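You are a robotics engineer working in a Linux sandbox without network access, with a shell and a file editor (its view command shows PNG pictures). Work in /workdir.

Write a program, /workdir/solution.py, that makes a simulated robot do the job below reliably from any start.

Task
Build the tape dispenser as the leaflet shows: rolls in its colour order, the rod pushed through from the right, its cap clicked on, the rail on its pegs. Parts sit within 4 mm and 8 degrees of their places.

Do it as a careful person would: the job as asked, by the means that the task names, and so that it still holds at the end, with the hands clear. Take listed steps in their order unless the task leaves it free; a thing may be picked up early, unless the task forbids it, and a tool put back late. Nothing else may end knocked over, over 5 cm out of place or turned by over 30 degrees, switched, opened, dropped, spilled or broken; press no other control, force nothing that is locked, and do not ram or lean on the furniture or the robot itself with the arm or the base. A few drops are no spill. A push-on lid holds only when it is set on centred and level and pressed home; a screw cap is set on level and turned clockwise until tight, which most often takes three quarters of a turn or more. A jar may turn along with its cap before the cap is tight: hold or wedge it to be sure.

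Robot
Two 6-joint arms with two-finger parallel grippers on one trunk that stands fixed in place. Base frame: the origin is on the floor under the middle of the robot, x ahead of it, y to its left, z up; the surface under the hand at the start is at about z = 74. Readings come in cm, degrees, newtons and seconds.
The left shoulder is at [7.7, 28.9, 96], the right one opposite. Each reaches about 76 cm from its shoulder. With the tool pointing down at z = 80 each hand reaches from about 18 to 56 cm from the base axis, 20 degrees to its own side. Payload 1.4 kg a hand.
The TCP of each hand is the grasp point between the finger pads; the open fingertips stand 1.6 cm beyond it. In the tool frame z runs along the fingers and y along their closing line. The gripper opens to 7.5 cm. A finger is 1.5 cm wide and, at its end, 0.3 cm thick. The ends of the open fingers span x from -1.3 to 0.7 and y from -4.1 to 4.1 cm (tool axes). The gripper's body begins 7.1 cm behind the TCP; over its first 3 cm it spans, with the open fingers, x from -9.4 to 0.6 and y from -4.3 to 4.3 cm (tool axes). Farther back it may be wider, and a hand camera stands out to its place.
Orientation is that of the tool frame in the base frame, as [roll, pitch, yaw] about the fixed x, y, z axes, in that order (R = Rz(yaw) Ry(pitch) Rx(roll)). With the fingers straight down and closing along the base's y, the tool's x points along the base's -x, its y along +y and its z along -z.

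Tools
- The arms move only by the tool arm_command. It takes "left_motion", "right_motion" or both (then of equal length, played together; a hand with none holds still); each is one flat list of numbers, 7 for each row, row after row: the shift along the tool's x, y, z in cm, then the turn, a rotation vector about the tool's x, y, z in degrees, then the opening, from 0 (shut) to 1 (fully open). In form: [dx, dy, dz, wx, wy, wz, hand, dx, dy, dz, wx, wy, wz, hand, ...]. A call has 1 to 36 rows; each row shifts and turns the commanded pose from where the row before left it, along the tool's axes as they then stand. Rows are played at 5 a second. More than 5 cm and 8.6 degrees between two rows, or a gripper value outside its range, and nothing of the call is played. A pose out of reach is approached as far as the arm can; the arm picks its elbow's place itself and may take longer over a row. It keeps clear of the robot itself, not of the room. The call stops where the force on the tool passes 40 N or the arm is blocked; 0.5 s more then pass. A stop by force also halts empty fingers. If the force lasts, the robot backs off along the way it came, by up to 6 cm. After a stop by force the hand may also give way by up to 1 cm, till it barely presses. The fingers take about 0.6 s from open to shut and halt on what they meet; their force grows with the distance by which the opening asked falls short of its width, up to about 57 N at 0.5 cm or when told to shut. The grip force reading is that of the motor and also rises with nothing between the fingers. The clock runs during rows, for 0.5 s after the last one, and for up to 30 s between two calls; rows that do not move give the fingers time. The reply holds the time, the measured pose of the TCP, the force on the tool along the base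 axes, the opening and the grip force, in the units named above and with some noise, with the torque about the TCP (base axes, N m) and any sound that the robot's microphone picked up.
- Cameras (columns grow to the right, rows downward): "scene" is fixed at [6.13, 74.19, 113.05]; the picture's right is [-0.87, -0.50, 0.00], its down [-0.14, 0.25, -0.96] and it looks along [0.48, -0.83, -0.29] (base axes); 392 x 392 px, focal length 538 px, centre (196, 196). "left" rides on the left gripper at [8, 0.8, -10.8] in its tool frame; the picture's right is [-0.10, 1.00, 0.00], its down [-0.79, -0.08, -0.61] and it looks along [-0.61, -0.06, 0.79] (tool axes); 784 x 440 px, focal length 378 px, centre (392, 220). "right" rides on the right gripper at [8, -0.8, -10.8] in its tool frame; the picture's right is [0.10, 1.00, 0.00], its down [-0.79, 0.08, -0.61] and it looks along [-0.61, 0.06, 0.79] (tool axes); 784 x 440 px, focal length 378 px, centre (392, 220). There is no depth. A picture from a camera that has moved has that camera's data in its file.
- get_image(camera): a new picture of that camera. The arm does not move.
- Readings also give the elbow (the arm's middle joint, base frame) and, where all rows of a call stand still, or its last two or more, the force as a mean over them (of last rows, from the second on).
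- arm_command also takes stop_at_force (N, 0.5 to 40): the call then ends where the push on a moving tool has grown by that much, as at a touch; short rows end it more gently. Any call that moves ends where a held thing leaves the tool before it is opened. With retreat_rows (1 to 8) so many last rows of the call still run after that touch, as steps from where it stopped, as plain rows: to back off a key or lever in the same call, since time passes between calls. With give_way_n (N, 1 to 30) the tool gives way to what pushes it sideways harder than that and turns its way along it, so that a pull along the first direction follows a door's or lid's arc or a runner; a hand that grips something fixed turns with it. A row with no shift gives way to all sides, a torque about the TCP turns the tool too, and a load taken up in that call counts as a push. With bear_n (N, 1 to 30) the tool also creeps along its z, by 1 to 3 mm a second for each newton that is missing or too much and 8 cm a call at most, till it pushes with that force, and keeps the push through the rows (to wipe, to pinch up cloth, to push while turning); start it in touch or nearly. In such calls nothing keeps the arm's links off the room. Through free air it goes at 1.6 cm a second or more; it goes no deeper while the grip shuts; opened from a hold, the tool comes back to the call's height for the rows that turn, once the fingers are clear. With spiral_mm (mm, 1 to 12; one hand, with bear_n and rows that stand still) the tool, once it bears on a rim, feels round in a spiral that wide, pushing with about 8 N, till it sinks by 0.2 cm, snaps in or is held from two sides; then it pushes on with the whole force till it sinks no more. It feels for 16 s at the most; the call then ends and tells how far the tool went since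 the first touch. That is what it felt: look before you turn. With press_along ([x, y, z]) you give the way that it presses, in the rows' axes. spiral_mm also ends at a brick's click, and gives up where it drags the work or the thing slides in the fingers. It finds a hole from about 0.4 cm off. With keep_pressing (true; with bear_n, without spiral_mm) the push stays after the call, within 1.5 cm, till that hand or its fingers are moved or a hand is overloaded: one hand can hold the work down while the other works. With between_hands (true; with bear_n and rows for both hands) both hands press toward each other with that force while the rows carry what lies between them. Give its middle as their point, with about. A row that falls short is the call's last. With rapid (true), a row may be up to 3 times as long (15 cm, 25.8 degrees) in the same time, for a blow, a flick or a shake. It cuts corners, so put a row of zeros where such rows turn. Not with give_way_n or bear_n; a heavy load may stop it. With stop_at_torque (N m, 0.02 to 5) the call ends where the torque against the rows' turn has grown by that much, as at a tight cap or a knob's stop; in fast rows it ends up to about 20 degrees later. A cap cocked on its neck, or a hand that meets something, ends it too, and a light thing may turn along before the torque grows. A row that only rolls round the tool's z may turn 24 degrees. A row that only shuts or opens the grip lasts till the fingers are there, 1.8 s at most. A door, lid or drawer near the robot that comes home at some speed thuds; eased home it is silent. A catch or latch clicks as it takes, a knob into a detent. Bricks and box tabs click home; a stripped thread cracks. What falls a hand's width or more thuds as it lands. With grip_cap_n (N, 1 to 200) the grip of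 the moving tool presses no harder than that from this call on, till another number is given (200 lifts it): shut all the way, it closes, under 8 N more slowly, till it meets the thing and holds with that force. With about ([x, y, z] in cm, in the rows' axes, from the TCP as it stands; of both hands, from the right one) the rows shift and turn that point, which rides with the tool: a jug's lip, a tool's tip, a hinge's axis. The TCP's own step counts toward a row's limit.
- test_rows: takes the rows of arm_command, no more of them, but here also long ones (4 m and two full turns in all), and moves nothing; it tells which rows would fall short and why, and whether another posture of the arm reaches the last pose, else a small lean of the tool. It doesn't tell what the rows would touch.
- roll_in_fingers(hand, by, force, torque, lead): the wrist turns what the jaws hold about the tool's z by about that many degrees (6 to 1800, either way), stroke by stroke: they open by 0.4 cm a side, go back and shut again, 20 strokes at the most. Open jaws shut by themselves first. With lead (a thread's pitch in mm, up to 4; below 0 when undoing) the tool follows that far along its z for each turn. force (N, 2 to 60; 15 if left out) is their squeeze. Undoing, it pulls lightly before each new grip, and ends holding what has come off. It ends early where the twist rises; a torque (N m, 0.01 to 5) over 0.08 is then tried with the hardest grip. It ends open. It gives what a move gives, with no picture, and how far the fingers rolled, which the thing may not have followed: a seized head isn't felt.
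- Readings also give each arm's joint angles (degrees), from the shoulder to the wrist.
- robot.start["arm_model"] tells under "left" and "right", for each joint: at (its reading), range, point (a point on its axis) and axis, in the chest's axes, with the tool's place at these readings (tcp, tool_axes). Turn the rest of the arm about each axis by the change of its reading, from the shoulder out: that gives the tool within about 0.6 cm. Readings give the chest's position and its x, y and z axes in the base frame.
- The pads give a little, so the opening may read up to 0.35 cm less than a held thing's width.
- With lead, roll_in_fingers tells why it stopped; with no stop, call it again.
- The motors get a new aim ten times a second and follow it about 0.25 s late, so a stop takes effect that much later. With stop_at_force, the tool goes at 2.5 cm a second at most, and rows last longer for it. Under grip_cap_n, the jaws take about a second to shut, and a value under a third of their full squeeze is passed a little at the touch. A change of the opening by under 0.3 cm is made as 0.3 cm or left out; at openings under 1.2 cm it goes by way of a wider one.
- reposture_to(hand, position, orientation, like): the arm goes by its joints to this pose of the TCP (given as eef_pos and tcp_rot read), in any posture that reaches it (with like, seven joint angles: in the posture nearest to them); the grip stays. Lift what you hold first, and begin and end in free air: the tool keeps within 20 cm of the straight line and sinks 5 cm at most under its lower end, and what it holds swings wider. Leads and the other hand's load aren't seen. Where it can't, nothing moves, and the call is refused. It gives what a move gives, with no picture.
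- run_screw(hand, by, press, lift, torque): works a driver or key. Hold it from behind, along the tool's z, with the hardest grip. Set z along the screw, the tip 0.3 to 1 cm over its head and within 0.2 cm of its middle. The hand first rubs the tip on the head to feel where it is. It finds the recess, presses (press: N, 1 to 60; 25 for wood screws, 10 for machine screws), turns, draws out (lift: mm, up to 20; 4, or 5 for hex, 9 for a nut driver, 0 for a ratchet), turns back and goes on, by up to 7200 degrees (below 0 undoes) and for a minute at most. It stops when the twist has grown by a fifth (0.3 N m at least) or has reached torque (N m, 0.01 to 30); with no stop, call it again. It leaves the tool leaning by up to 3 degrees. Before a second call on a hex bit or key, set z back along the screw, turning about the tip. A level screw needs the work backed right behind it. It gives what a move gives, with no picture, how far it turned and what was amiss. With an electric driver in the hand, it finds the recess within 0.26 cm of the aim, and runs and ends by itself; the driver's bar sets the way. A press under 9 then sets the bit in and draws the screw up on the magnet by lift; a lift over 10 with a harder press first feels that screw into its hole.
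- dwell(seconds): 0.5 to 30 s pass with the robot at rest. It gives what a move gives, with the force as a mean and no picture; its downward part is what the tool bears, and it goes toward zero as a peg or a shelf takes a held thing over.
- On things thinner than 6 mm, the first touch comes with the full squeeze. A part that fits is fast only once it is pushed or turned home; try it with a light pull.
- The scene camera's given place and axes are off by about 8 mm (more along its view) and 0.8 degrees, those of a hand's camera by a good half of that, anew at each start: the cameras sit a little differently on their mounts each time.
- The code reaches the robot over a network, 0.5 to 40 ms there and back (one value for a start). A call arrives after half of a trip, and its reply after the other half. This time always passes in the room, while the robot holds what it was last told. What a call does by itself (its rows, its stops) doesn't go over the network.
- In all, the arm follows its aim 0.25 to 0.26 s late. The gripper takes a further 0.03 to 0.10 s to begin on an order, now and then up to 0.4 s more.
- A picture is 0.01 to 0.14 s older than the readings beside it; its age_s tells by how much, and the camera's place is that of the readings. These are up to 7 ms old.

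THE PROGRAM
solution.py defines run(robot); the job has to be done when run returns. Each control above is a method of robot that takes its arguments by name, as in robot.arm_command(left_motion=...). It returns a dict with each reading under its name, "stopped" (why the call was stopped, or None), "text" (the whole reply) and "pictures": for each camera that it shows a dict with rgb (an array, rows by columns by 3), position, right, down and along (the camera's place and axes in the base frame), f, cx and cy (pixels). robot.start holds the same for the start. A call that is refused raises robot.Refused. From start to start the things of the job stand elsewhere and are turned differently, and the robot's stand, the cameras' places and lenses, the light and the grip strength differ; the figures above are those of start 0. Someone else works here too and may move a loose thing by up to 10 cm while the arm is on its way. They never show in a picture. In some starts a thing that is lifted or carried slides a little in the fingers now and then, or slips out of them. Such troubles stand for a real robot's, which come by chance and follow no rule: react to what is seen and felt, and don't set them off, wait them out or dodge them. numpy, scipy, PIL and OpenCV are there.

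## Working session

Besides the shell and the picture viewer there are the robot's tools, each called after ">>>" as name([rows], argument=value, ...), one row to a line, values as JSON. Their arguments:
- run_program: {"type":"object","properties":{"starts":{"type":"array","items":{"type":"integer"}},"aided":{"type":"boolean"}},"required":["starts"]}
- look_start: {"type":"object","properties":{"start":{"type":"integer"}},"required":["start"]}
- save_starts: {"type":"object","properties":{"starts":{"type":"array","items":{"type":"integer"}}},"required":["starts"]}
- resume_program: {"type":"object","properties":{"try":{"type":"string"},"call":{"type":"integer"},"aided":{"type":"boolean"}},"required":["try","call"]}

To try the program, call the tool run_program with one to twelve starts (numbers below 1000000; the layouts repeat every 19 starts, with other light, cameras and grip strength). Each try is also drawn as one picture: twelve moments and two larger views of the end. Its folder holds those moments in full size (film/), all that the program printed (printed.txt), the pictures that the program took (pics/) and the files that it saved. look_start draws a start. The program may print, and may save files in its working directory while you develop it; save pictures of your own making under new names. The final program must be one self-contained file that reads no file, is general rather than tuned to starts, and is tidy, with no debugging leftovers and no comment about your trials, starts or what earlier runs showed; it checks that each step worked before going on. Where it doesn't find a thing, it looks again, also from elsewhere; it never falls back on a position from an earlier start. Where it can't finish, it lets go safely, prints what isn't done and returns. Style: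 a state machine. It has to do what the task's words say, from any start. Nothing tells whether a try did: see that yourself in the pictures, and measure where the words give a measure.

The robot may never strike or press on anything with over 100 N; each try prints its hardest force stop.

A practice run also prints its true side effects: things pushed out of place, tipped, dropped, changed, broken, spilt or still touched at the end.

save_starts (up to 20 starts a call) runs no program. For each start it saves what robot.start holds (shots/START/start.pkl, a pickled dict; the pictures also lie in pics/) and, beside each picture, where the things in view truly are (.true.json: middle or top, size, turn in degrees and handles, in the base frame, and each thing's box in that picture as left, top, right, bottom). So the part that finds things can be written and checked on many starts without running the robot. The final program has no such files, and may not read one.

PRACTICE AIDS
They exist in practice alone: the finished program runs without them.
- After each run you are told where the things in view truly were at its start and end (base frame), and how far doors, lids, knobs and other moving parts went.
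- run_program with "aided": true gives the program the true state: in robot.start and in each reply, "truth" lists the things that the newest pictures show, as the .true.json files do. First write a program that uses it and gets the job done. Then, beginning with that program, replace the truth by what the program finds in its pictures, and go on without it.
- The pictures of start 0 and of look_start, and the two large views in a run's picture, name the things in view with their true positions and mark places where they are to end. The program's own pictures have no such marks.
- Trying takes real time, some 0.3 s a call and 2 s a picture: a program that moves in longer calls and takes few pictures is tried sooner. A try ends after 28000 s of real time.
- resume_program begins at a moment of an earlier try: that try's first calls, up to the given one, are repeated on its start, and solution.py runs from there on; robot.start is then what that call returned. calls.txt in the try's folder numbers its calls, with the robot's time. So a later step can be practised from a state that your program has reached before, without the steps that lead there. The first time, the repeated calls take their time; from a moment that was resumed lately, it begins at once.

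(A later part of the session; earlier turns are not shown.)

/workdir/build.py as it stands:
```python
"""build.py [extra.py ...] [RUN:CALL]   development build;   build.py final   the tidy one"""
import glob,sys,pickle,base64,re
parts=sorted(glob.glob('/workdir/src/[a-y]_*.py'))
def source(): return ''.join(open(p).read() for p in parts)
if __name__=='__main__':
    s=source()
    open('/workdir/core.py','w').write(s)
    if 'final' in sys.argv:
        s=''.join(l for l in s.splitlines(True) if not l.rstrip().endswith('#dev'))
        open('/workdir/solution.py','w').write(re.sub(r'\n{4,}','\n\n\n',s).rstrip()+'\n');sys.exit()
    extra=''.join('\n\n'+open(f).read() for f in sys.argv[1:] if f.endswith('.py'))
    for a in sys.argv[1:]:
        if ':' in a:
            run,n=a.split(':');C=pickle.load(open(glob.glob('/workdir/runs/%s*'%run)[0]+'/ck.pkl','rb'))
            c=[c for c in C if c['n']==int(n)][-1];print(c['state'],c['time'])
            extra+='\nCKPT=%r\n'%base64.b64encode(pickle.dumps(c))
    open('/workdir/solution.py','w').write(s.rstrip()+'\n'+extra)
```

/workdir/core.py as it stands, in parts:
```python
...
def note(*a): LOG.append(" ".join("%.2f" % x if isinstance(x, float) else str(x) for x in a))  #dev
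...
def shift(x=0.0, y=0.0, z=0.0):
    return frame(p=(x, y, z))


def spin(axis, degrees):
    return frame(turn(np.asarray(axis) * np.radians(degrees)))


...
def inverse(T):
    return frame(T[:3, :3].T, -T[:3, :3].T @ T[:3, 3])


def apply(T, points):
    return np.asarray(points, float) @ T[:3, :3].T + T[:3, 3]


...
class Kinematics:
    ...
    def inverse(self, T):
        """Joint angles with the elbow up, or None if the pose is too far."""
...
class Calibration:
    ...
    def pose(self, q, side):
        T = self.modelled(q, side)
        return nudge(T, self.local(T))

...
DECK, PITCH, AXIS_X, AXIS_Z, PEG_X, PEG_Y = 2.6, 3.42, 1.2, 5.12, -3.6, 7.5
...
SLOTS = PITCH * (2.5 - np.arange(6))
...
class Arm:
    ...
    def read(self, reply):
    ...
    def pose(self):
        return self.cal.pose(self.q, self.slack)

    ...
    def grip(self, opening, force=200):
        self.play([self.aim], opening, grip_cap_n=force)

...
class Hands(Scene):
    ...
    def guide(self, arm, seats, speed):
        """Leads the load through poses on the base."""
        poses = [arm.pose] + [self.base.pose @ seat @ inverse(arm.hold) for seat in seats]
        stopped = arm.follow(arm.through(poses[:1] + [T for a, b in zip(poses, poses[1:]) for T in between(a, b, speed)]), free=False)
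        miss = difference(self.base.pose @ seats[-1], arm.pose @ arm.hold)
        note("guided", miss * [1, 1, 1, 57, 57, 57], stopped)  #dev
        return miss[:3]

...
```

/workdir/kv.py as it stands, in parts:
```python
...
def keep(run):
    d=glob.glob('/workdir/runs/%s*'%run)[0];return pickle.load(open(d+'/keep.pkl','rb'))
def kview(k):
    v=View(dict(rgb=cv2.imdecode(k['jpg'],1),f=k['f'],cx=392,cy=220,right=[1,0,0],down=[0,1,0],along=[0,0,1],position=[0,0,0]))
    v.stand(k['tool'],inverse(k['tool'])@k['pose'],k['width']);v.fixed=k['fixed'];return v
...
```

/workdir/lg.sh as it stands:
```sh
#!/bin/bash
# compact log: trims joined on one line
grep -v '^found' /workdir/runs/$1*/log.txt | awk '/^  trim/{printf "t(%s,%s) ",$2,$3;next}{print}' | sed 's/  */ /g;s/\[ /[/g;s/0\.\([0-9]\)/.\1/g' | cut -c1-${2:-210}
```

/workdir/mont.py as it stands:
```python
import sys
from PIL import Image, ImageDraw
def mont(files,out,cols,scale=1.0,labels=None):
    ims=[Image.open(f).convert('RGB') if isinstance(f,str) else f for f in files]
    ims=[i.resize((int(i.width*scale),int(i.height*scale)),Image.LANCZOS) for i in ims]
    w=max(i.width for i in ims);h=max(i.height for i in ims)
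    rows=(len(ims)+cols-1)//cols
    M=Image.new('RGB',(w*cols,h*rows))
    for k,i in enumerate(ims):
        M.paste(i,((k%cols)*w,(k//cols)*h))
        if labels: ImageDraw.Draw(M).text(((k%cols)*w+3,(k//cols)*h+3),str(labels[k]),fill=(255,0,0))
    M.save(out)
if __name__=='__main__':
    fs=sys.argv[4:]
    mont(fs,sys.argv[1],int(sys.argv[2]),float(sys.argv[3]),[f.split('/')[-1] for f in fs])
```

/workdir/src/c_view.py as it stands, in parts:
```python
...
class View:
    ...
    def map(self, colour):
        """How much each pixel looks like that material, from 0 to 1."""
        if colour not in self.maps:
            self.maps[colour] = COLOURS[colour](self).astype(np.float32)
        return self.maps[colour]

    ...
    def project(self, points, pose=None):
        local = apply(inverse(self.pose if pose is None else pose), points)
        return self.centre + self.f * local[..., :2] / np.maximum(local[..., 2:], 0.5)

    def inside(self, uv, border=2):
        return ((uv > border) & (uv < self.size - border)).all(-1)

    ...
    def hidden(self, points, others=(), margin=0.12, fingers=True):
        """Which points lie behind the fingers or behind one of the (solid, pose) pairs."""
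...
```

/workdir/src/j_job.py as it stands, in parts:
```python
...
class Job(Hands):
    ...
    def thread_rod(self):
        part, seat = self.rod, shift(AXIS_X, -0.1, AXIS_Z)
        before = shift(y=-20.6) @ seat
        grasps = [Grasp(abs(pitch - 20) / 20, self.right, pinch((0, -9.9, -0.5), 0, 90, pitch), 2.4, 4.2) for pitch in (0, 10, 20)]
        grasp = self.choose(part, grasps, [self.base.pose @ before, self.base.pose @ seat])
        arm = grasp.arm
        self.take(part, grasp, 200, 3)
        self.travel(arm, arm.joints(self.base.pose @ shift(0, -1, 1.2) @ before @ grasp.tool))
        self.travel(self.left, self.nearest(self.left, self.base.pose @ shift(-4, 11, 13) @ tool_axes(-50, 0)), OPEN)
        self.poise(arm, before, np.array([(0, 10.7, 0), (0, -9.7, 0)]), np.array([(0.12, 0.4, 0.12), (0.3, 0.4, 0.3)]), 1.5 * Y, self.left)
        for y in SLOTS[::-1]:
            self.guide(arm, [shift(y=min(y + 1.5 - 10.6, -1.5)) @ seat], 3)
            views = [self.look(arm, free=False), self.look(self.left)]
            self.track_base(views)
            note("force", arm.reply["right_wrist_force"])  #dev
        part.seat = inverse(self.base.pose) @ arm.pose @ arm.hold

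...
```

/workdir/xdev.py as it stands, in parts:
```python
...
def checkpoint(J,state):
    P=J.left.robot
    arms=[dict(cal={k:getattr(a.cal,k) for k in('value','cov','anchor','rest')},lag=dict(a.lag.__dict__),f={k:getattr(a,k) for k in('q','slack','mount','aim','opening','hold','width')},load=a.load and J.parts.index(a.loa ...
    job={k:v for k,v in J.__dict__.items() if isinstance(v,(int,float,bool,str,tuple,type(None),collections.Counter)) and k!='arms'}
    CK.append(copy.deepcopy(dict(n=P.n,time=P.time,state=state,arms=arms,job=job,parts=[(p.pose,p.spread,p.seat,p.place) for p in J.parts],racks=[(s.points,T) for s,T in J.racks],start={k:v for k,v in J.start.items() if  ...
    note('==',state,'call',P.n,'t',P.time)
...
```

View /workdir/v/a.png

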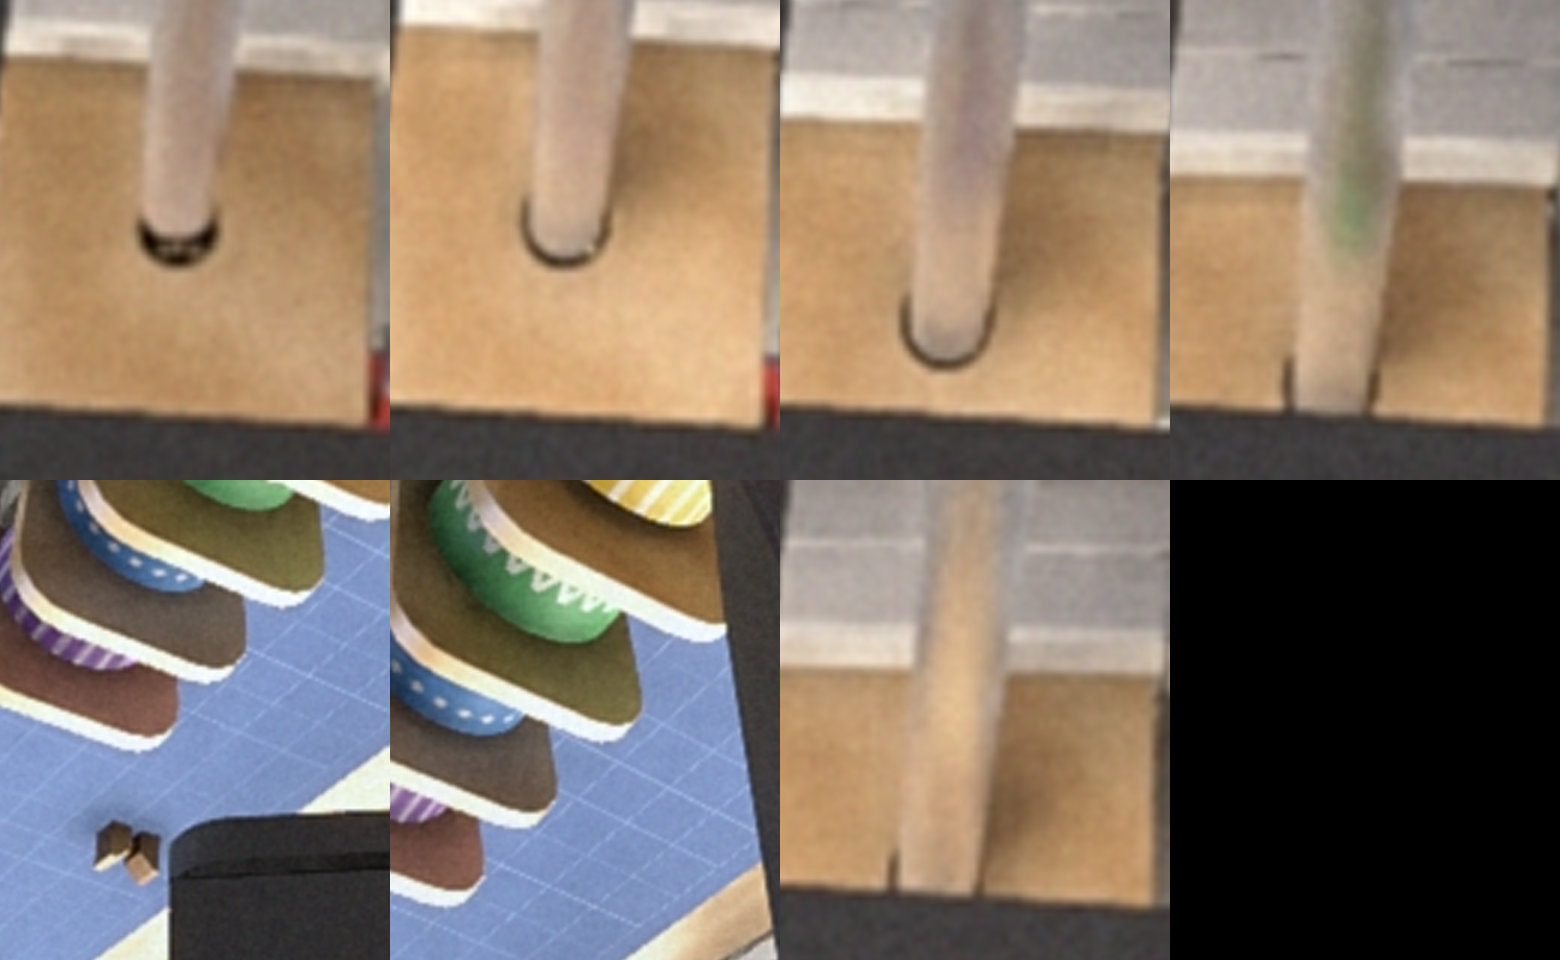

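View /workdir/runs/024_start11/film.png

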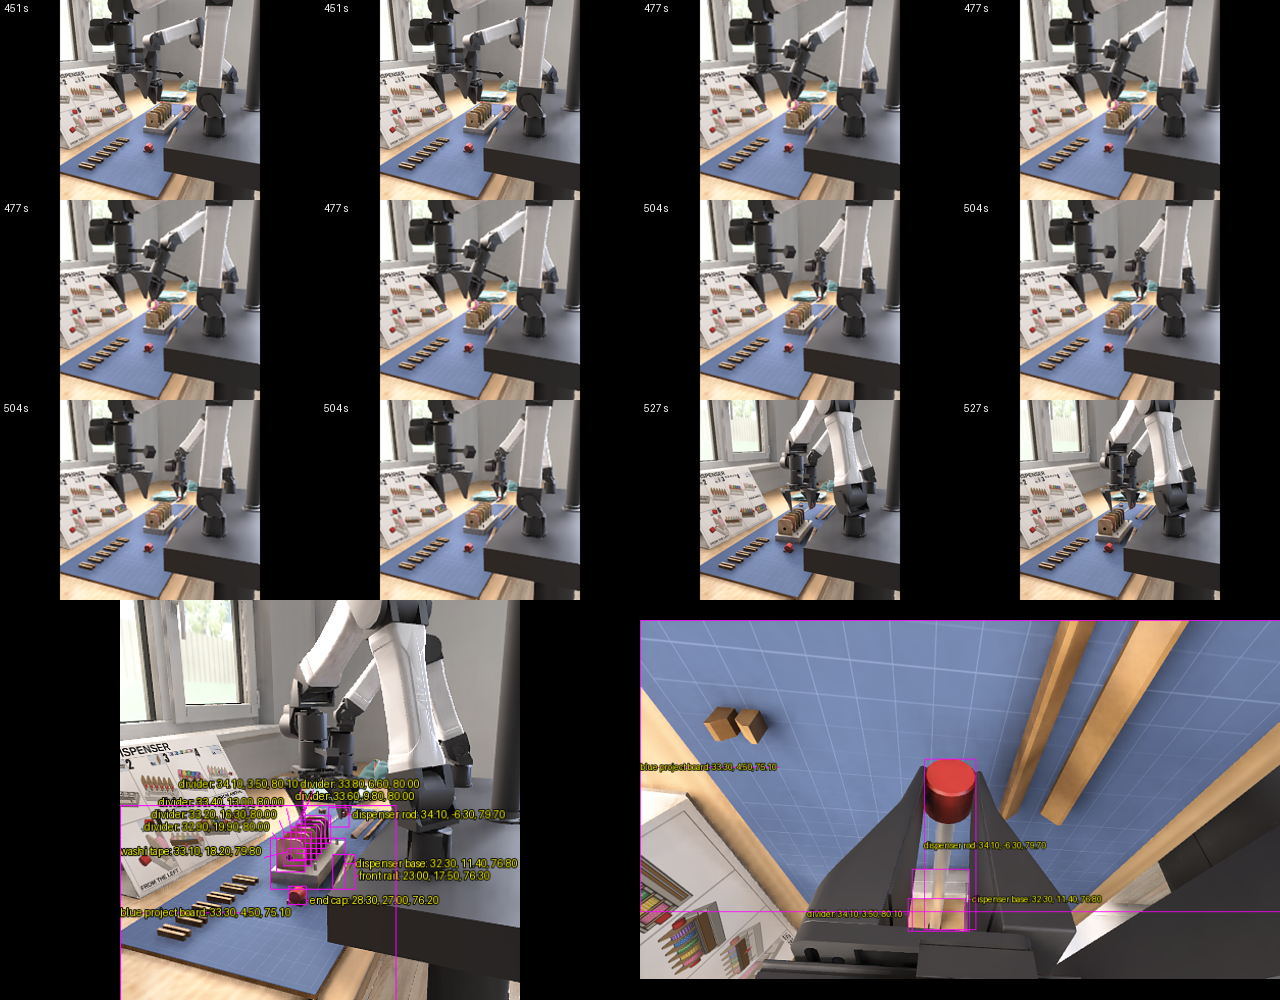

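```bash
cd /workdir && cat > t33.py <<'E'
from kv import *
import glob
best=[]
for run in ('012_start0','012_start8','013','020','021','023'):
    K=keep(run)
    for i,k in enumerate(K):
        v=kview(k)
        for name,j,pt,ax in(('roll',1,(0,0,0),1),('roll',5,(0,0,0),1),('tip',6,(0,10,0),0),('cap',7,(0,-1,0),1)):
            T=k['parts'][j] if k['parts'][j] is not None else K[-1]['parts'][j] if run[:3] in('012','013') else None
            if T is None: continue
            p=apply(T,pt);d=v.pose[:3,3]-p;r=np.linalg.norm(d);uv=v.project(p[None])
            if not v.inside(uv,40)[0] or v.hidden(p[None])[0] or apply(inverse(v.pose),p)[2]<3: continue
            c=d@T[:3,1]/r
            s={'roll':abs(c),'tip':np.sqrt(1-c*c),'cap':-c}[name]/r
            best.append((name,s,run,i,uv[0],r,v.raw))
ims=[];lab=[]
for name in('roll','tip','cap'):
    for b in sorted([b for b in best if b[0]==name],key=lambda b:-b[1])[:4]:
        h=int(378*{'roll':3.5,'tip':2.5,'cap':2.5}[name]/b[5]);u,w=b[4].astype(int)
        im=np.pad(b[6].astype(np.uint8),((h,h),(h,h),(0,0)))[w:w+2*h,u:u+2*h]
        ims.append(Image.fromarray(cv2.resize(im,(380,380),interpolation=cv2.INTER_CUBIC)));lab.append('%s %d %.0f'%(b[2],b[3],b[5]))
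mont(ims,'v/a.png',4,1.0,lab)
E
python3 t33.py
```

```text
Traceback (most recent call last):
  File "/workdir/t33.py", line 5, in <module>
    K=keep(run)
  File "/workdir/kv.py", line 5, in keep
    d=glob.glob('/workdir/runs/%s*'%run)[0];return pickle.load(open(d+'/keep.pkl','rb'))
                                                               ~~~~^^^^^^^^^^^^^^^^^^^^
FileNotFoundError: [Errno 2] No such file or directory: '/workdir/runs/012_start0/keep.pkl'
```

View /workdir/v/a.png

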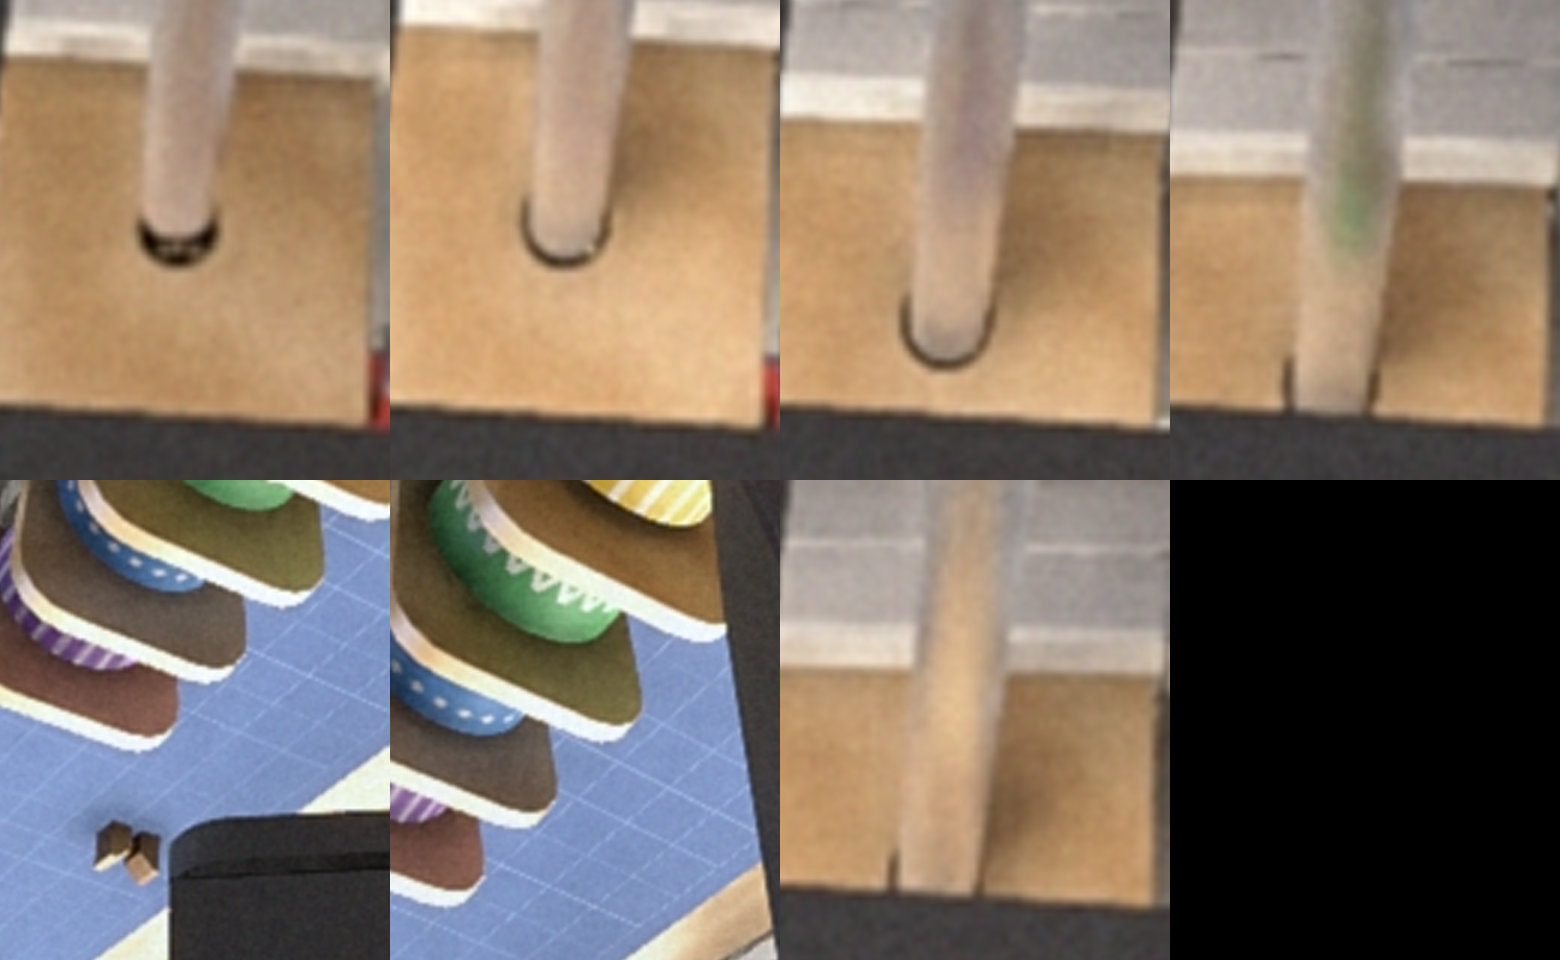

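```bash
cd /workdir && ls runs/*/keep.pkl; sed -i "s/('012_start0','012_start8','013','020','021','023')/('013','015','020','021','023')/; s/if run\[:3\] in('012','013')/if run[:3] in('015','013')/" t33.py && python3 t33.py
```

```text
runs/013_start8/keep.pkl
runs/014_start8/keep.pkl
runs/015_start11/keep.pkl
runs/019_start11/keep.pkl
runs/020_start11/keep.pkl
runs/021_start11/keep.pkl
runs/022_start11/keep.pkl
runs/023_start11/keep.pkl
runs/024_start11/keep.pkl
```

View /workdir/v/a.png

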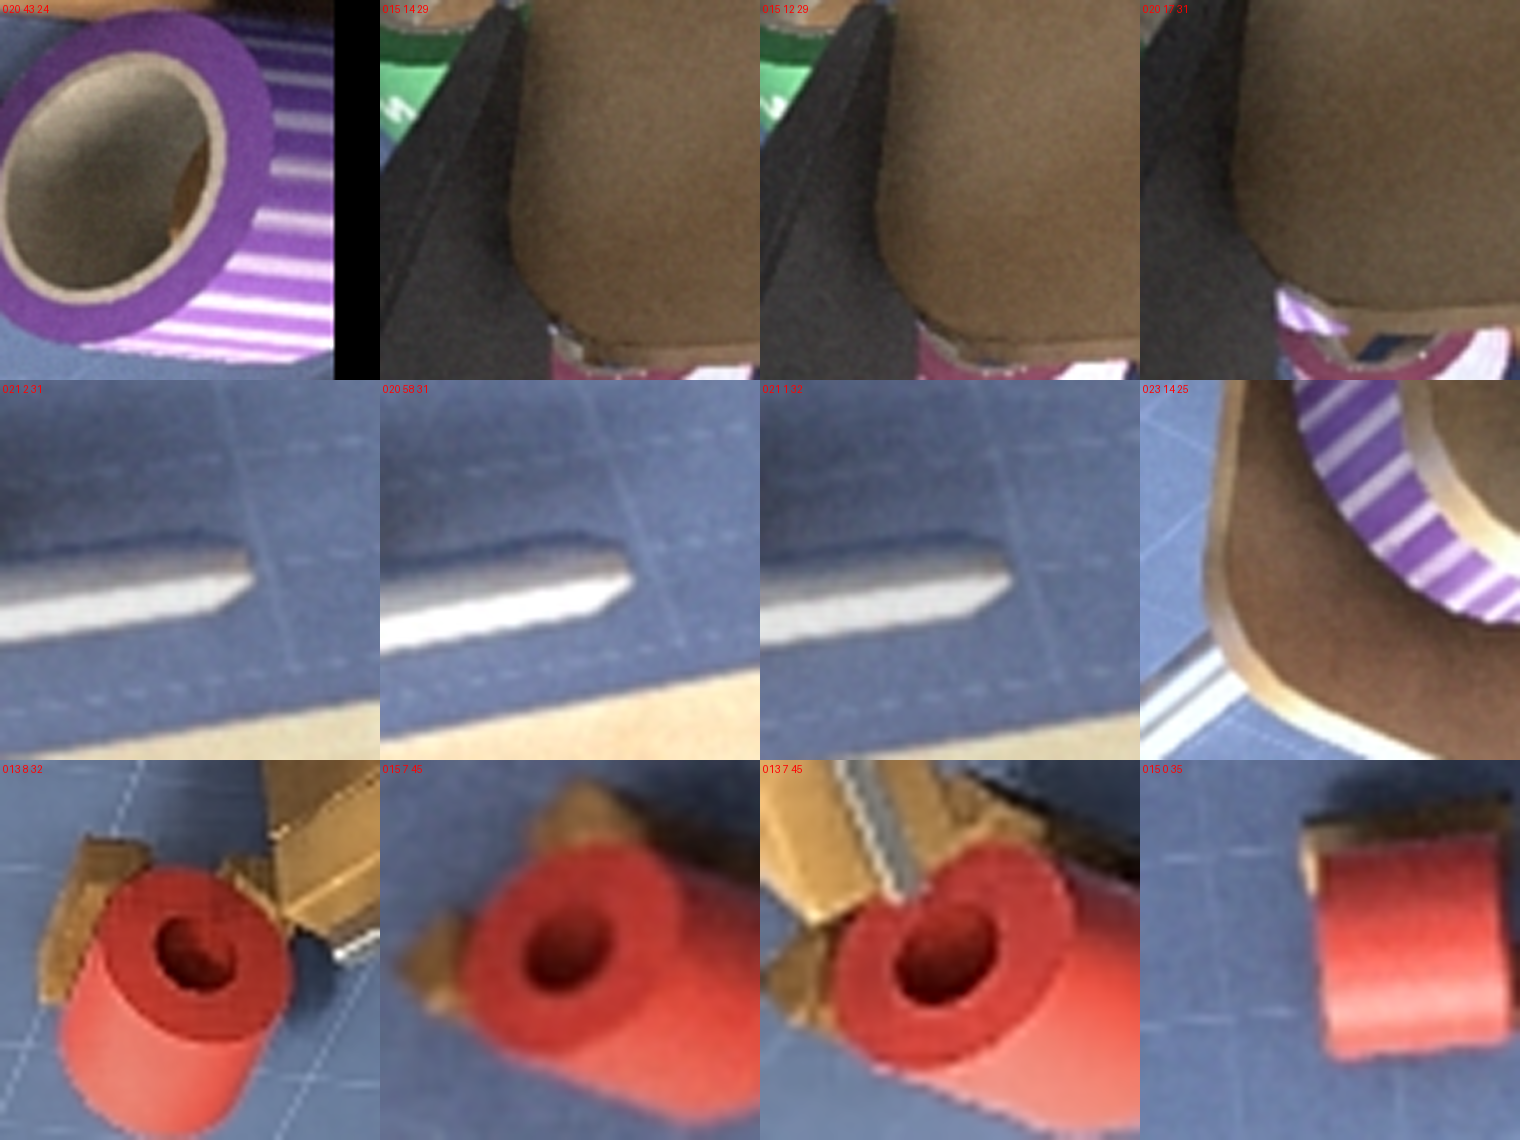

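```bash
cd /workdir && grep gripped runs/02[0-3]*/log.txt | cut -c1-60 | head -12; python3 - <<'E'
def sub(f,a,b):
    s=open(f).read();assert a in s,(f,a);open(f,'w').write(s.replace(a,b))
sub('src/j_job.py','''        for y in SLOTS[::-1]:
            self.guide(arm, [shift(y=min''','''        return "push_rod"

    def push_rod(self):
        arm, part, seat = self.right, self.rod, shift(AXIS_X, -0.1, AXIS_Z)
        for y in SLOTS[::-1]:
            self.guide(arm, [shift(y=min''')
E
cat > x7.py <<'E'
def tru(J,tag):
    R=J.right.robot
    R.get_image(camera='left');t=R.get_image(camera='right')['truth']
    get=lambda n:sorted([x for x in t if x['name']==n],key=lambda x:x['centre'][1])
    f=lambda x:'%s/%s'%(x['centre'],x.get('tilt'))
    note(tag,'rod',*map(f,get('dispenser rod')),'div',*map(f,get('divider')[:2]),'roll',*map(f,get('washi tape')[:1]),'base',*map(f,get('dispenser base')),'F',J.right.reply['right_wrist_force'],J.right.squeeze)
def experiment(J,state):
    if state=='thread_rod':
        J.thread_rod();checkpoint(J,'push_rod')
    arm=J.right;seat=shift(AXIS_X,-0.1,AXIS_Z)
    tru(J,'start')
    go=lambda y,z=0,x=0:J.guide(arm,[shift(x,y-8.55-10.6,z)@seat],2)
    for y in (-0.3,0.2,0.6,1.0,1.5,2.0,2.5):
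        go(y);tru(J,y)
    go(-1.2);tru(J,'back')
    go(-1.2,0.3);tru(J,'up')
    for y in (0.6,1.5,2.5):
        go(y,0.3);tru(J,y)
E
python3 build.py xdev.py x7.py 023:245
```

```text
runs/020_start11/log.txt:gripped 4.56 49.90 [-0.18  0.12 -0.
runs/020_start11/log.txt:gripped 5.54 29.10 [-0.16 -0.02  0.
runs/020_start11/log.txt:gripped 5.54 28.90 [-0.13 -0.09  0.
runs/020_start11/log.txt:gripped 5.54 29.90 [-0.05 -0.04 -0.
runs/020_start11/log.txt:gripped 5.54 29.50 [-0.05 -0.09 -0.
runs/020_start11/log.txt:gripped 5.54 29.00 [-0.14 -0.07 -0.
runs/020_start11/log.txt:gripped 5.54 28.70 [-0.09  0.02 -0.
runs/020_start11/log.txt:gripped 2.48 13.60 [ 0.09 -0.13 -0.
runs/020_start11/log.txt:gripped 2.48 11.90 [-0.1  -0.07 -0.
runs/020_start11/log.txt:gripped 2.48 11.20 [ 0.06 -0.01 -0.
runs/020_start11/log.txt:gripped 2.48 14.30 [-0.13  0.02 -0.
runs/020_start11/log.txt:gripped 2.48 15.30 [-0.04 -0.01 -0.
thread_rod 485.7
```

>>> resume_program(try="023_start11", call=245, aided=true)

```text
start 11: the program ran to its end; ended at 529 s after 52 calls; force stops 0; side effects: tape rod is still touched; picture: runs/025_start11/film.png
truly, at the start (base frame, cm): dispenser base middle [38.6, 6.0, 76.8], turned -90.0 degrees; divider middle [41.3, 43.0, 78.5], turned -90.0 degrees; divider middle [41.3, 39.0, 78.5], turned -90.0 degrees; divider middle [41.3, 35.0, 78.5], turned -90.0 degrees; divider middle [41.3, 31.0, 78.5], turned -90.0 degrees; divider middle [41.3, 27.0, 78.5], turned -90.0 degrees; divider middle [41.3, 23.0, 78.5], turned -90.0 degrees; washi tape middle [27.7, -22.7, 77.2], turned -180.0 degrees; washi tape middle [27.7, -33.9, 77.2], turned -180.0 degrees; washi tape middle [27.8, -11.5, 77.2], turned -180.0 degrees; washi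 tape middle [27.7, -28.3, 77.2], turned -180.0 degrees; washi tape middle [27.8, -17.1, 77.2], turned -180.0 degrees; dispenser rod middle [45.7, -22.2, 76.2], turned -91.0 degrees; front rail middle [23.0, 17.5, 76.3], turned -81.0 degrees; end cap middle [28.3, 27.0, 76.2], turned -90.0 degrees; blue project board middle [33.3, 4.5, 75.1], turned -90.0 degrees
truly, at the end (base frame, cm): dispenser base middle [32.6, 3.0, 76.8], turned -90.0 degrees; divider middle [33.8, 11.8, 80.0], turned 90.0 degrees; divider middle [33.7, 7.9, 80.0], turned 90.0 degrees; divider middle [33.7, 4.7, 80.0], turned 90.0 degrees; divider middle [33.7, 1.6, 80.0], turned -90.0 degrees; divider middle [33.8, -1.6, 80.0], turned -90.0 degrees; divider middle [33.8, -4.6, 81.0], turned -90.0 degrees; washi tape middle [33.8, 10.0, 79.8], turned 180.0 degrees; washi tape middle [33.8, 6.2, 79.8], turned -25.0 degrees; washi tape middle [33.8, 3.1, 79.9], turned -149.0 degrees; washi tape middle [33.8, 0.1, 79.9], turned -161.0 degrees; washi tape middle [33.8, -3.1, 79.9], turned -141.0 degrees; dispenser rod middle [33.7, -15.0, 80.6], turned -128.0 degrees; front rail middle [23.0, 17.5, 76.3], turned -81.0 degrees; end cap middle [28.3, 27.0, 76.2], turned -90.0 degrees; blue project board middle [33.3, 4.5, 75.1], turned -90.0 degrees
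```

```bash
cd /workdir && ./lg.sh 025 260 | sed -n '3,8p;20,200p'
```

```text
relocate rod [.02 -.09 .07 -.32 -0. 0. ] 1.00 82
line [.05 -.02 .07 -.09 -.15 -.19]
at grasp [.05 -.02 .07 -.09 -.15 -.19]
gripped 2.24 5.00 [-.01 -.07 -.04 .05 -.05 -.34]
lifted 2.24 [-.12 -.01 -.01 -.02 .24 -.08] [3.6, -.5, -1.0]
look 1 right True [-.03 .01 .01] 504.20
guided [.05 -.14 -.05 -.19 .02 .06] None
-.30 rod [33.8, -16.9, 79.9]/90 div [33.8, -5.8, 8.0]/5 [33.8, -2.4, 8.0]/5 roll [33.8, -.6, 79.8]/90 base [32.6, 3.0, 76.8]/0 F [-3.6, -.7, -.4] 49.70
guided [-.09 -.02 -.02 -.14 .24 .14] None
.20 rod [33.7, -16.3, 79.9]/90 div [33.8, -5.8, 8.0]/5 [33.8, -2.4, 8.0]/5 roll [33.8, -.6, 79.8]/90 base [32.6, 3.0, 76.8]/0 F [2.8, -.8, -1.4] 5.20
guided [-.07 -.17 -.01 -.1 .36 -.02] None
.60 rod [33.7, -16.0, 79.9]/90 div [33.8, -5.6, 8.0]/3 [33.8, -2.3, 8.0]/5 roll [33.8, -.6, 79.8]/90 base [32.6, 3.0, 76.8]/0 F [3.4, -1.5, -.7] 49.70
guided [-.08 -.2 .06 -.03 -.01 -.13] None
1.00 rod [33.7, -15.7, 8.0]/90 div [33.8, -5.2, 8.0]/4 [33.8, -2.1, 8.0]/0 roll [33.8, -.6, 79.8]/90 base [32.6, 3.0, 76.8]/0 F [3.9, -2.2, -1.5] 49.80
guided [-.08 -.47 .04 -.2 .22 -.29] None
1.50 rod [33.7, -15.4, 8.0]/90 div [33.8, -5.0, 8.0]/9 [33.8, -1.8, 8.0]/4 roll [33.8, -3.3, 79.9]/86 base [32.6, 3.0, 76.8]/0 F [-3.2, -4.1, 1.5] 5.00
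guided [-.12 -.94 -.13 -1.03 .41 -.49] None
2.00 rod [33.6, -15.4, 8.0]/90 div [33.8, -5.0, 8.0]/9 [33.8, -1.8, 8.0]/4 roll [33.8, -3.3, 79.9]/86 base [32.6, 3.0, 76.8]/0 F [-2.7, -5.9, 1.1] 5.60
guided [-.14 -1.41 -.49 -2.35 .69 -.71] None
2.50 rod [33.6, -15.4, 79.9]/90 div [33.8, -5.0, 8.0]/9 [33.8, -1.8, 8.0]/5 roll [33.8, -3.3, 79.9]/85 base [32.6, 3.0, 76.8]/0 F [-1.5, -6.6, 1.3] 49.70
guided [-.06 .12 .05 .24 .1 -.14] None
back rod [33.7, -17.5, 8.5]/87 div [33.7, -7.1, 81.1]/19 [33.8, -1.9, 8.0]/3 roll [33.8, -.3, 79.8]/90 base [32.6, 3.0, 76.8]/0 F [-1.8, .6, -1.7] 49.70
guided [-0. -.18 .09 .06 .19 .06] None
up rod [33.7, -17.8, 8.8]/87 div [33.7, -7.4, 81.4]/18 [33.8, -1.9, 8.0]/3 roll [33.8, -.3, 79.8]/90 base [32.6, 3.0, 76.8]/0 F [-.7, .2, -3.1] 49.40
guided [.09 -.33 .02 -.4 -.23 -.04] None
.60 rod [33.8, -16.2, 8.7]/88 div [33.9, -5.8, 81.2]/10 [33.8, -1.9, 8.0]/3 roll [33.8, -.3, 79.8]/90 base [32.6, 3.0, 76.8]/0 F [4.2, -1.9, -1.2] 5.10
guided [-.06 -.24 -.12 -.22 .03 -.24] None
1.50 rod [33.7, -15.2, 8.6]/88 div [33.8, -4.8, 81.1]/10 [33.8, -1.8, 8.0]/5 roll [33.8, -3.3, 79.9]/85 base [32.6, 3.0, 76.8]/0 F [-3.2, -1.9, 1.0] 49.90
guided [-.06 -.97 -.35 -1.54 .44 -.43] None
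2.50 rod [33.7, -15.0, 8.6]/88 div [33.8, -4.6, 81.0]/15 [33.8, -1.6, 8.0]/9 roll [33.8, -3.1, 79.9]/81 base [32.6, 3.0, 76.8]/0 F [-2.9, -4.7, .5] 5.30
== end call 297 t 528.50
```

```bash
cd /workdir && cat > lg.sh <<'E'
#!/bin/bash
# compact log: trims joined on one line
grep -v '^found' /workdir/runs/$1*/log.txt | awk '/^  trim/{printf "t(%s) ",$2;next}{print}' | sed -E 's/  */ /g;s/\[ /[/g;s/(^|[^0-9])0\.([0-9])/\1.\2/g' | cut -c1-${2:-210}
E
grep '==' runs/025*/log.txt; grep -h lifted runs/020*/log.txt | head -3
cat > x7.py <<'E'
def tru(J,tag):
    R=J.right.robot
    t=R.get_image(camera='left')['truth']+R.get_image(camera='right')['truth']
    get=lambda n:sorted({tuple(x['centre']):x for x in t if x['name']==n}.values(),key=lambda x:x['centre'][1])
    f=lambda x:'%s,%s/%s'%(x['centre'][1],round(x['centre'][2]-80,1),x.get('tilt'))
    r=get('dispenser rod')[0]
    note(tag,'tip',round(r['centre'][1]+10.7,1),r['centre'][0],r['centre'][2],r['tilt'],'div',*map(f,get('divider')),'base',get('dispenser base')[0]['centre'][:2],'F',J.right.reply['right_wrist_force'],J.right.squeeze)
def experiment(J,state):
    arm=J.right;seat=shift(AXIS_X,-0.1,AXIS_Z)
    tru(J,'start')
    at=lambda y,z=0,tw=0:shift(0,y-8.55-10.6,z)@seat@spin(Y,tw)
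    go=lambda y,z=0:J.guide(arm,[at(y,z)],3)
    m=go(1.5,0.17);tru(J,'first')
    arm.grip(0,6);tru(J,'light')
    for k in range(6):
        y=min(k*3.42+1.7,17.7)
        m=go(y,0.05);tru(J,y)
        for n in range(2):
            if m[1]<-0.4:
                m=J.guide(arm,[at(y,0.05,a) for a in(12,-12,0)],3);tru(J,'twist')
        if m[1]<-0.6: break
E
python3 build.py xdev.py x7.py 025:$(grep '== push_rod' runs/025*/log.txt | cut -d' ' -f4)
```

```text
== push_rod call 259 t 510.80
== end call 297 t 528.50
lifted 4.56 [-0.18 -0.03 -0.24 -0.28  0.6  -0.07] [1.8, -3.0, -8.9]
lifted 5.54 [-0.16 -0.    0.07  0.05  0.03 -0.08] [-0.1, 0.4, -3.2]
lifted 5.54 [-0.18 -0.01  0.29 -0.03 -0.2   0.05] [-5.3, -1.6, -2.6]
push_rod 510.8
```

>>> resume_program(try="025_start11", call=259, aided=true)

```text
start 11: the program ran to its end; ended at 533 s after 26 calls; force stops 0; side effects: tape rod is still touched; picture: runs/026_start11/film.png
truly, at the start (base frame, cm): dispenser base middle [38.6, 6.0, 76.8], turned -90.0 degrees; divider middle [41.3, 43.0, 78.5], turned -90.0 degrees; divider middle [41.3, 39.0, 78.5], turned -90.0 degrees; divider middle [41.3, 35.0, 78.5], turned -90.0 degrees; divider middle [41.3, 31.0, 78.5], turned -90.0 degrees; divider middle [41.3, 27.0, 78.5], turned -90.0 degrees; divider middle [41.3, 23.0, 78.5], turned -90.0 degrees; washi tape middle [27.7, -22.7, 77.2], turned -180.0 degrees; washi tape middle [27.7, -33.9, 77.2], turned -180.0 degrees; washi tape middle [27.8, -11.5, 77.2], turned -180.0 degrees; washi tape middle [27.7, -28.3, 77.2], turned -180.0 degrees; washi tape middle [27.8, -17.1, 77.2], turned -180.0 degrees; dispenser rod middle [45.7, -22.2, 76.2], turned -91.0 degrees; front rail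 middle [23.0, 17.5, 76.3], turned -81.0 degrees; end cap middle [28.3, 27.0, 76.2], turned -90.0 degrees; blue project board middle [33.3, 4.5, 75.1], turned -90.0 degrees
truly, at the end (base frame, cm): dispenser base middle [32.6, 4.8, 76.8], turned -89.0 degrees; divider middle [33.6, 13.6, 80.0], turned 91.0 degrees; divider middle [33.7, 9.6, 80.0], turned 91.0 degrees; divider middle [33.7, 6.3, 80.0], turned 91.0 degrees; divider middle [33.8, 3.1, 80.0], turned -89.0 degrees; divider middle [33.9, 0.0, 80.0], turned -89.0 degrees; divider middle [34.2, -3.2, 80.3], turned -89.0 degrees; washi tape middle [33.7, 11.7, 79.8], turned -179.0 degrees; washi tape middle [33.7, 7.9, 79.8], turned 1.0 degrees; washi tape middle [33.8, 4.7, 79.8], turned -178.0 degrees; washi tape middle [33.8, 1.6, 79.8], turned -176.0 degrees; washi tape middle [33.9, -1.5, 79.9], turned -154.0 degrees; dispenser rod middle [33.9, -13.0, 80.0], turned -163.0 degrees; front rail middle [23.0, 17.5, 76.3], turned -81.0 degrees; end cap middle [28.3, 27.0, 76.2], turned -90.0 degrees; blue project board middle [33.3, 4.5, 75.1], turned -90.0 degrees
```

```bash
cd /workdir; ./lg.sh 026 260
```

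```text
start tip -7.40 33.70 80.00 91 div -5.8,.0/5 -2.4,.0/5 1.0,.0/5 4.4,.0/5 7.9,.0/5 11.8,.0/5 base [32.6, 3.0] F [3.3, -1.0, -.7] 50.20
guided [.05 -.43 .04 -.13 .04 -.14] None
first tip -4.70 33.80 80.10 90 div -5.0,.0/9 -1.8,.0/5 1.3,.0/1 4.5,.0/4 7.9,.0/5 11.8,.0/5 base [32.6, 3.0] F [-2.5, -4.2, 1.6] 50.20
light tip -4.70 33.80 80.10 90 div -5.0,.0/9 -1.8,.0/4 1.3,.0/0 4.5,.0/4 7.9,.0/5 11.8,.0/5 base [32.6, 3.0] F [-2.4, -2.8, -.1] 8.20
guided [-.05 -.6 -.06 -.46 .3 -.38] None
1.70 tip -4.70 33.70 80.00 90 div -5.0,.0/9 -1.8,.0/4 1.3,.0/0 4.5,.0/4 7.9,.0/5 11.8,.0/5 base [32.6, 3.0] F [1.0, -4.0, 1.1] 8.10
guided [.06 -.66 -.25 -1.43 -.1 -.08] None
twist tip -4.60 33.80 80.00 90 div -5.0,.1/9 -1.8,.0/4 1.3,.0/0 4.5,.0/4 7.9,.0/5 11.8,.0/5 base [32.6, 3.0] F [-4.3, -.3, -.4] 8.60
guided [.12 -.59 -.17 -1.34 -.28 -.13] None
twist tip -4.60 33.80 80.10 90 div -5.0,.1/9 -1.8,.0/4 1.3,.0/0 4.5,.0/4 7.9,.0/5 11.8,.0/5 base [32.6, 3.0] F [-3.4, -1.0, .4] 8.20
guided [-.08 -1.94 -1.1 -4.21 .98 -1.21] None
5.12 tip -2.70 33.70 79.80 89 div -3.2,.1/10 .0,.0/5 3.1,.0/1 6.3,.0/4 9.6,.0/5 13.6,.0/5 base [32.6, 4.8] F [-2.9, -5.9, .2] 7.80
guided [0. -1.7 -.91 -4.01 .18 -.75] None
twist tip -2.50 33.80 79.90 89 div -3.2,.2/10 .0,.0/5 3.1,.0/1 6.3,.0/3 9.6,.0/5 13.6,.0/5 base [32.6, 4.8] F [-3.8, -3.7, -.3] 8.30
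guided [.03 -1.5 -.74 -3.41 .21 -.67] None
twist tip -2.30 33.90 80.00 89 div -3.2,.3/10 .0,.0/5 3.1,.0/1 6.3,.0/3 9.6,.0/5 13.6,.0/5 base [32.6, 4.8] F [-.2, -1.9, -.5] 8.20
== end call 285 t 532.60
```

```bash
cd /workdir && ls runs/025*/pics | grep right.png | tr '\n' ' '; ls runs/026*/pics | grep right.png | tr '\n' ' '; grep -h -o '"name": "divider"[^}]*' shots/11/pics/000_scene.true.json | head -1; cat > t35.py <<'E'
from dbg import *
import glob
fs=sorted(glob.glob('runs/025*/pics/*right.png'))[-13:]+sorted(glob.glob('runs/026*/pics/*right.png'))[-9:-2]
ims=[Image.open(f).convert('RGB').crop((348,326,388,376)).resize((320,400),Image.BICUBIC) for f in fs]
mont(ims,'v/a.png',5,0.95,[f[5:8]+f[-14:-10] for f in fs])
E
python3 t35.py
```

```text
288_right.png 290_right.png 298_right.png 301_right.png 304_right.png 308_right.png 311_right.png 314_right.png 317_right.png 320_right.png 323_right.png 326_right.png 329_right.png 332_right.png 335_right.png 338_right.png 341_right.png 305_right.png 309_right.png 312_right.png 315_right.png 318_right.png 321_right.png 324_right.png 327_right.png 330_right.png "name": "divider", "centre": [41.3, 43.0, 78.5], "size": [0.5, 5.6, 7.4], "yaw": -90.0, "tilt": 0, "foot_top_z": [74.8, 82.2], "box": [34, 283, 69, 333]
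```

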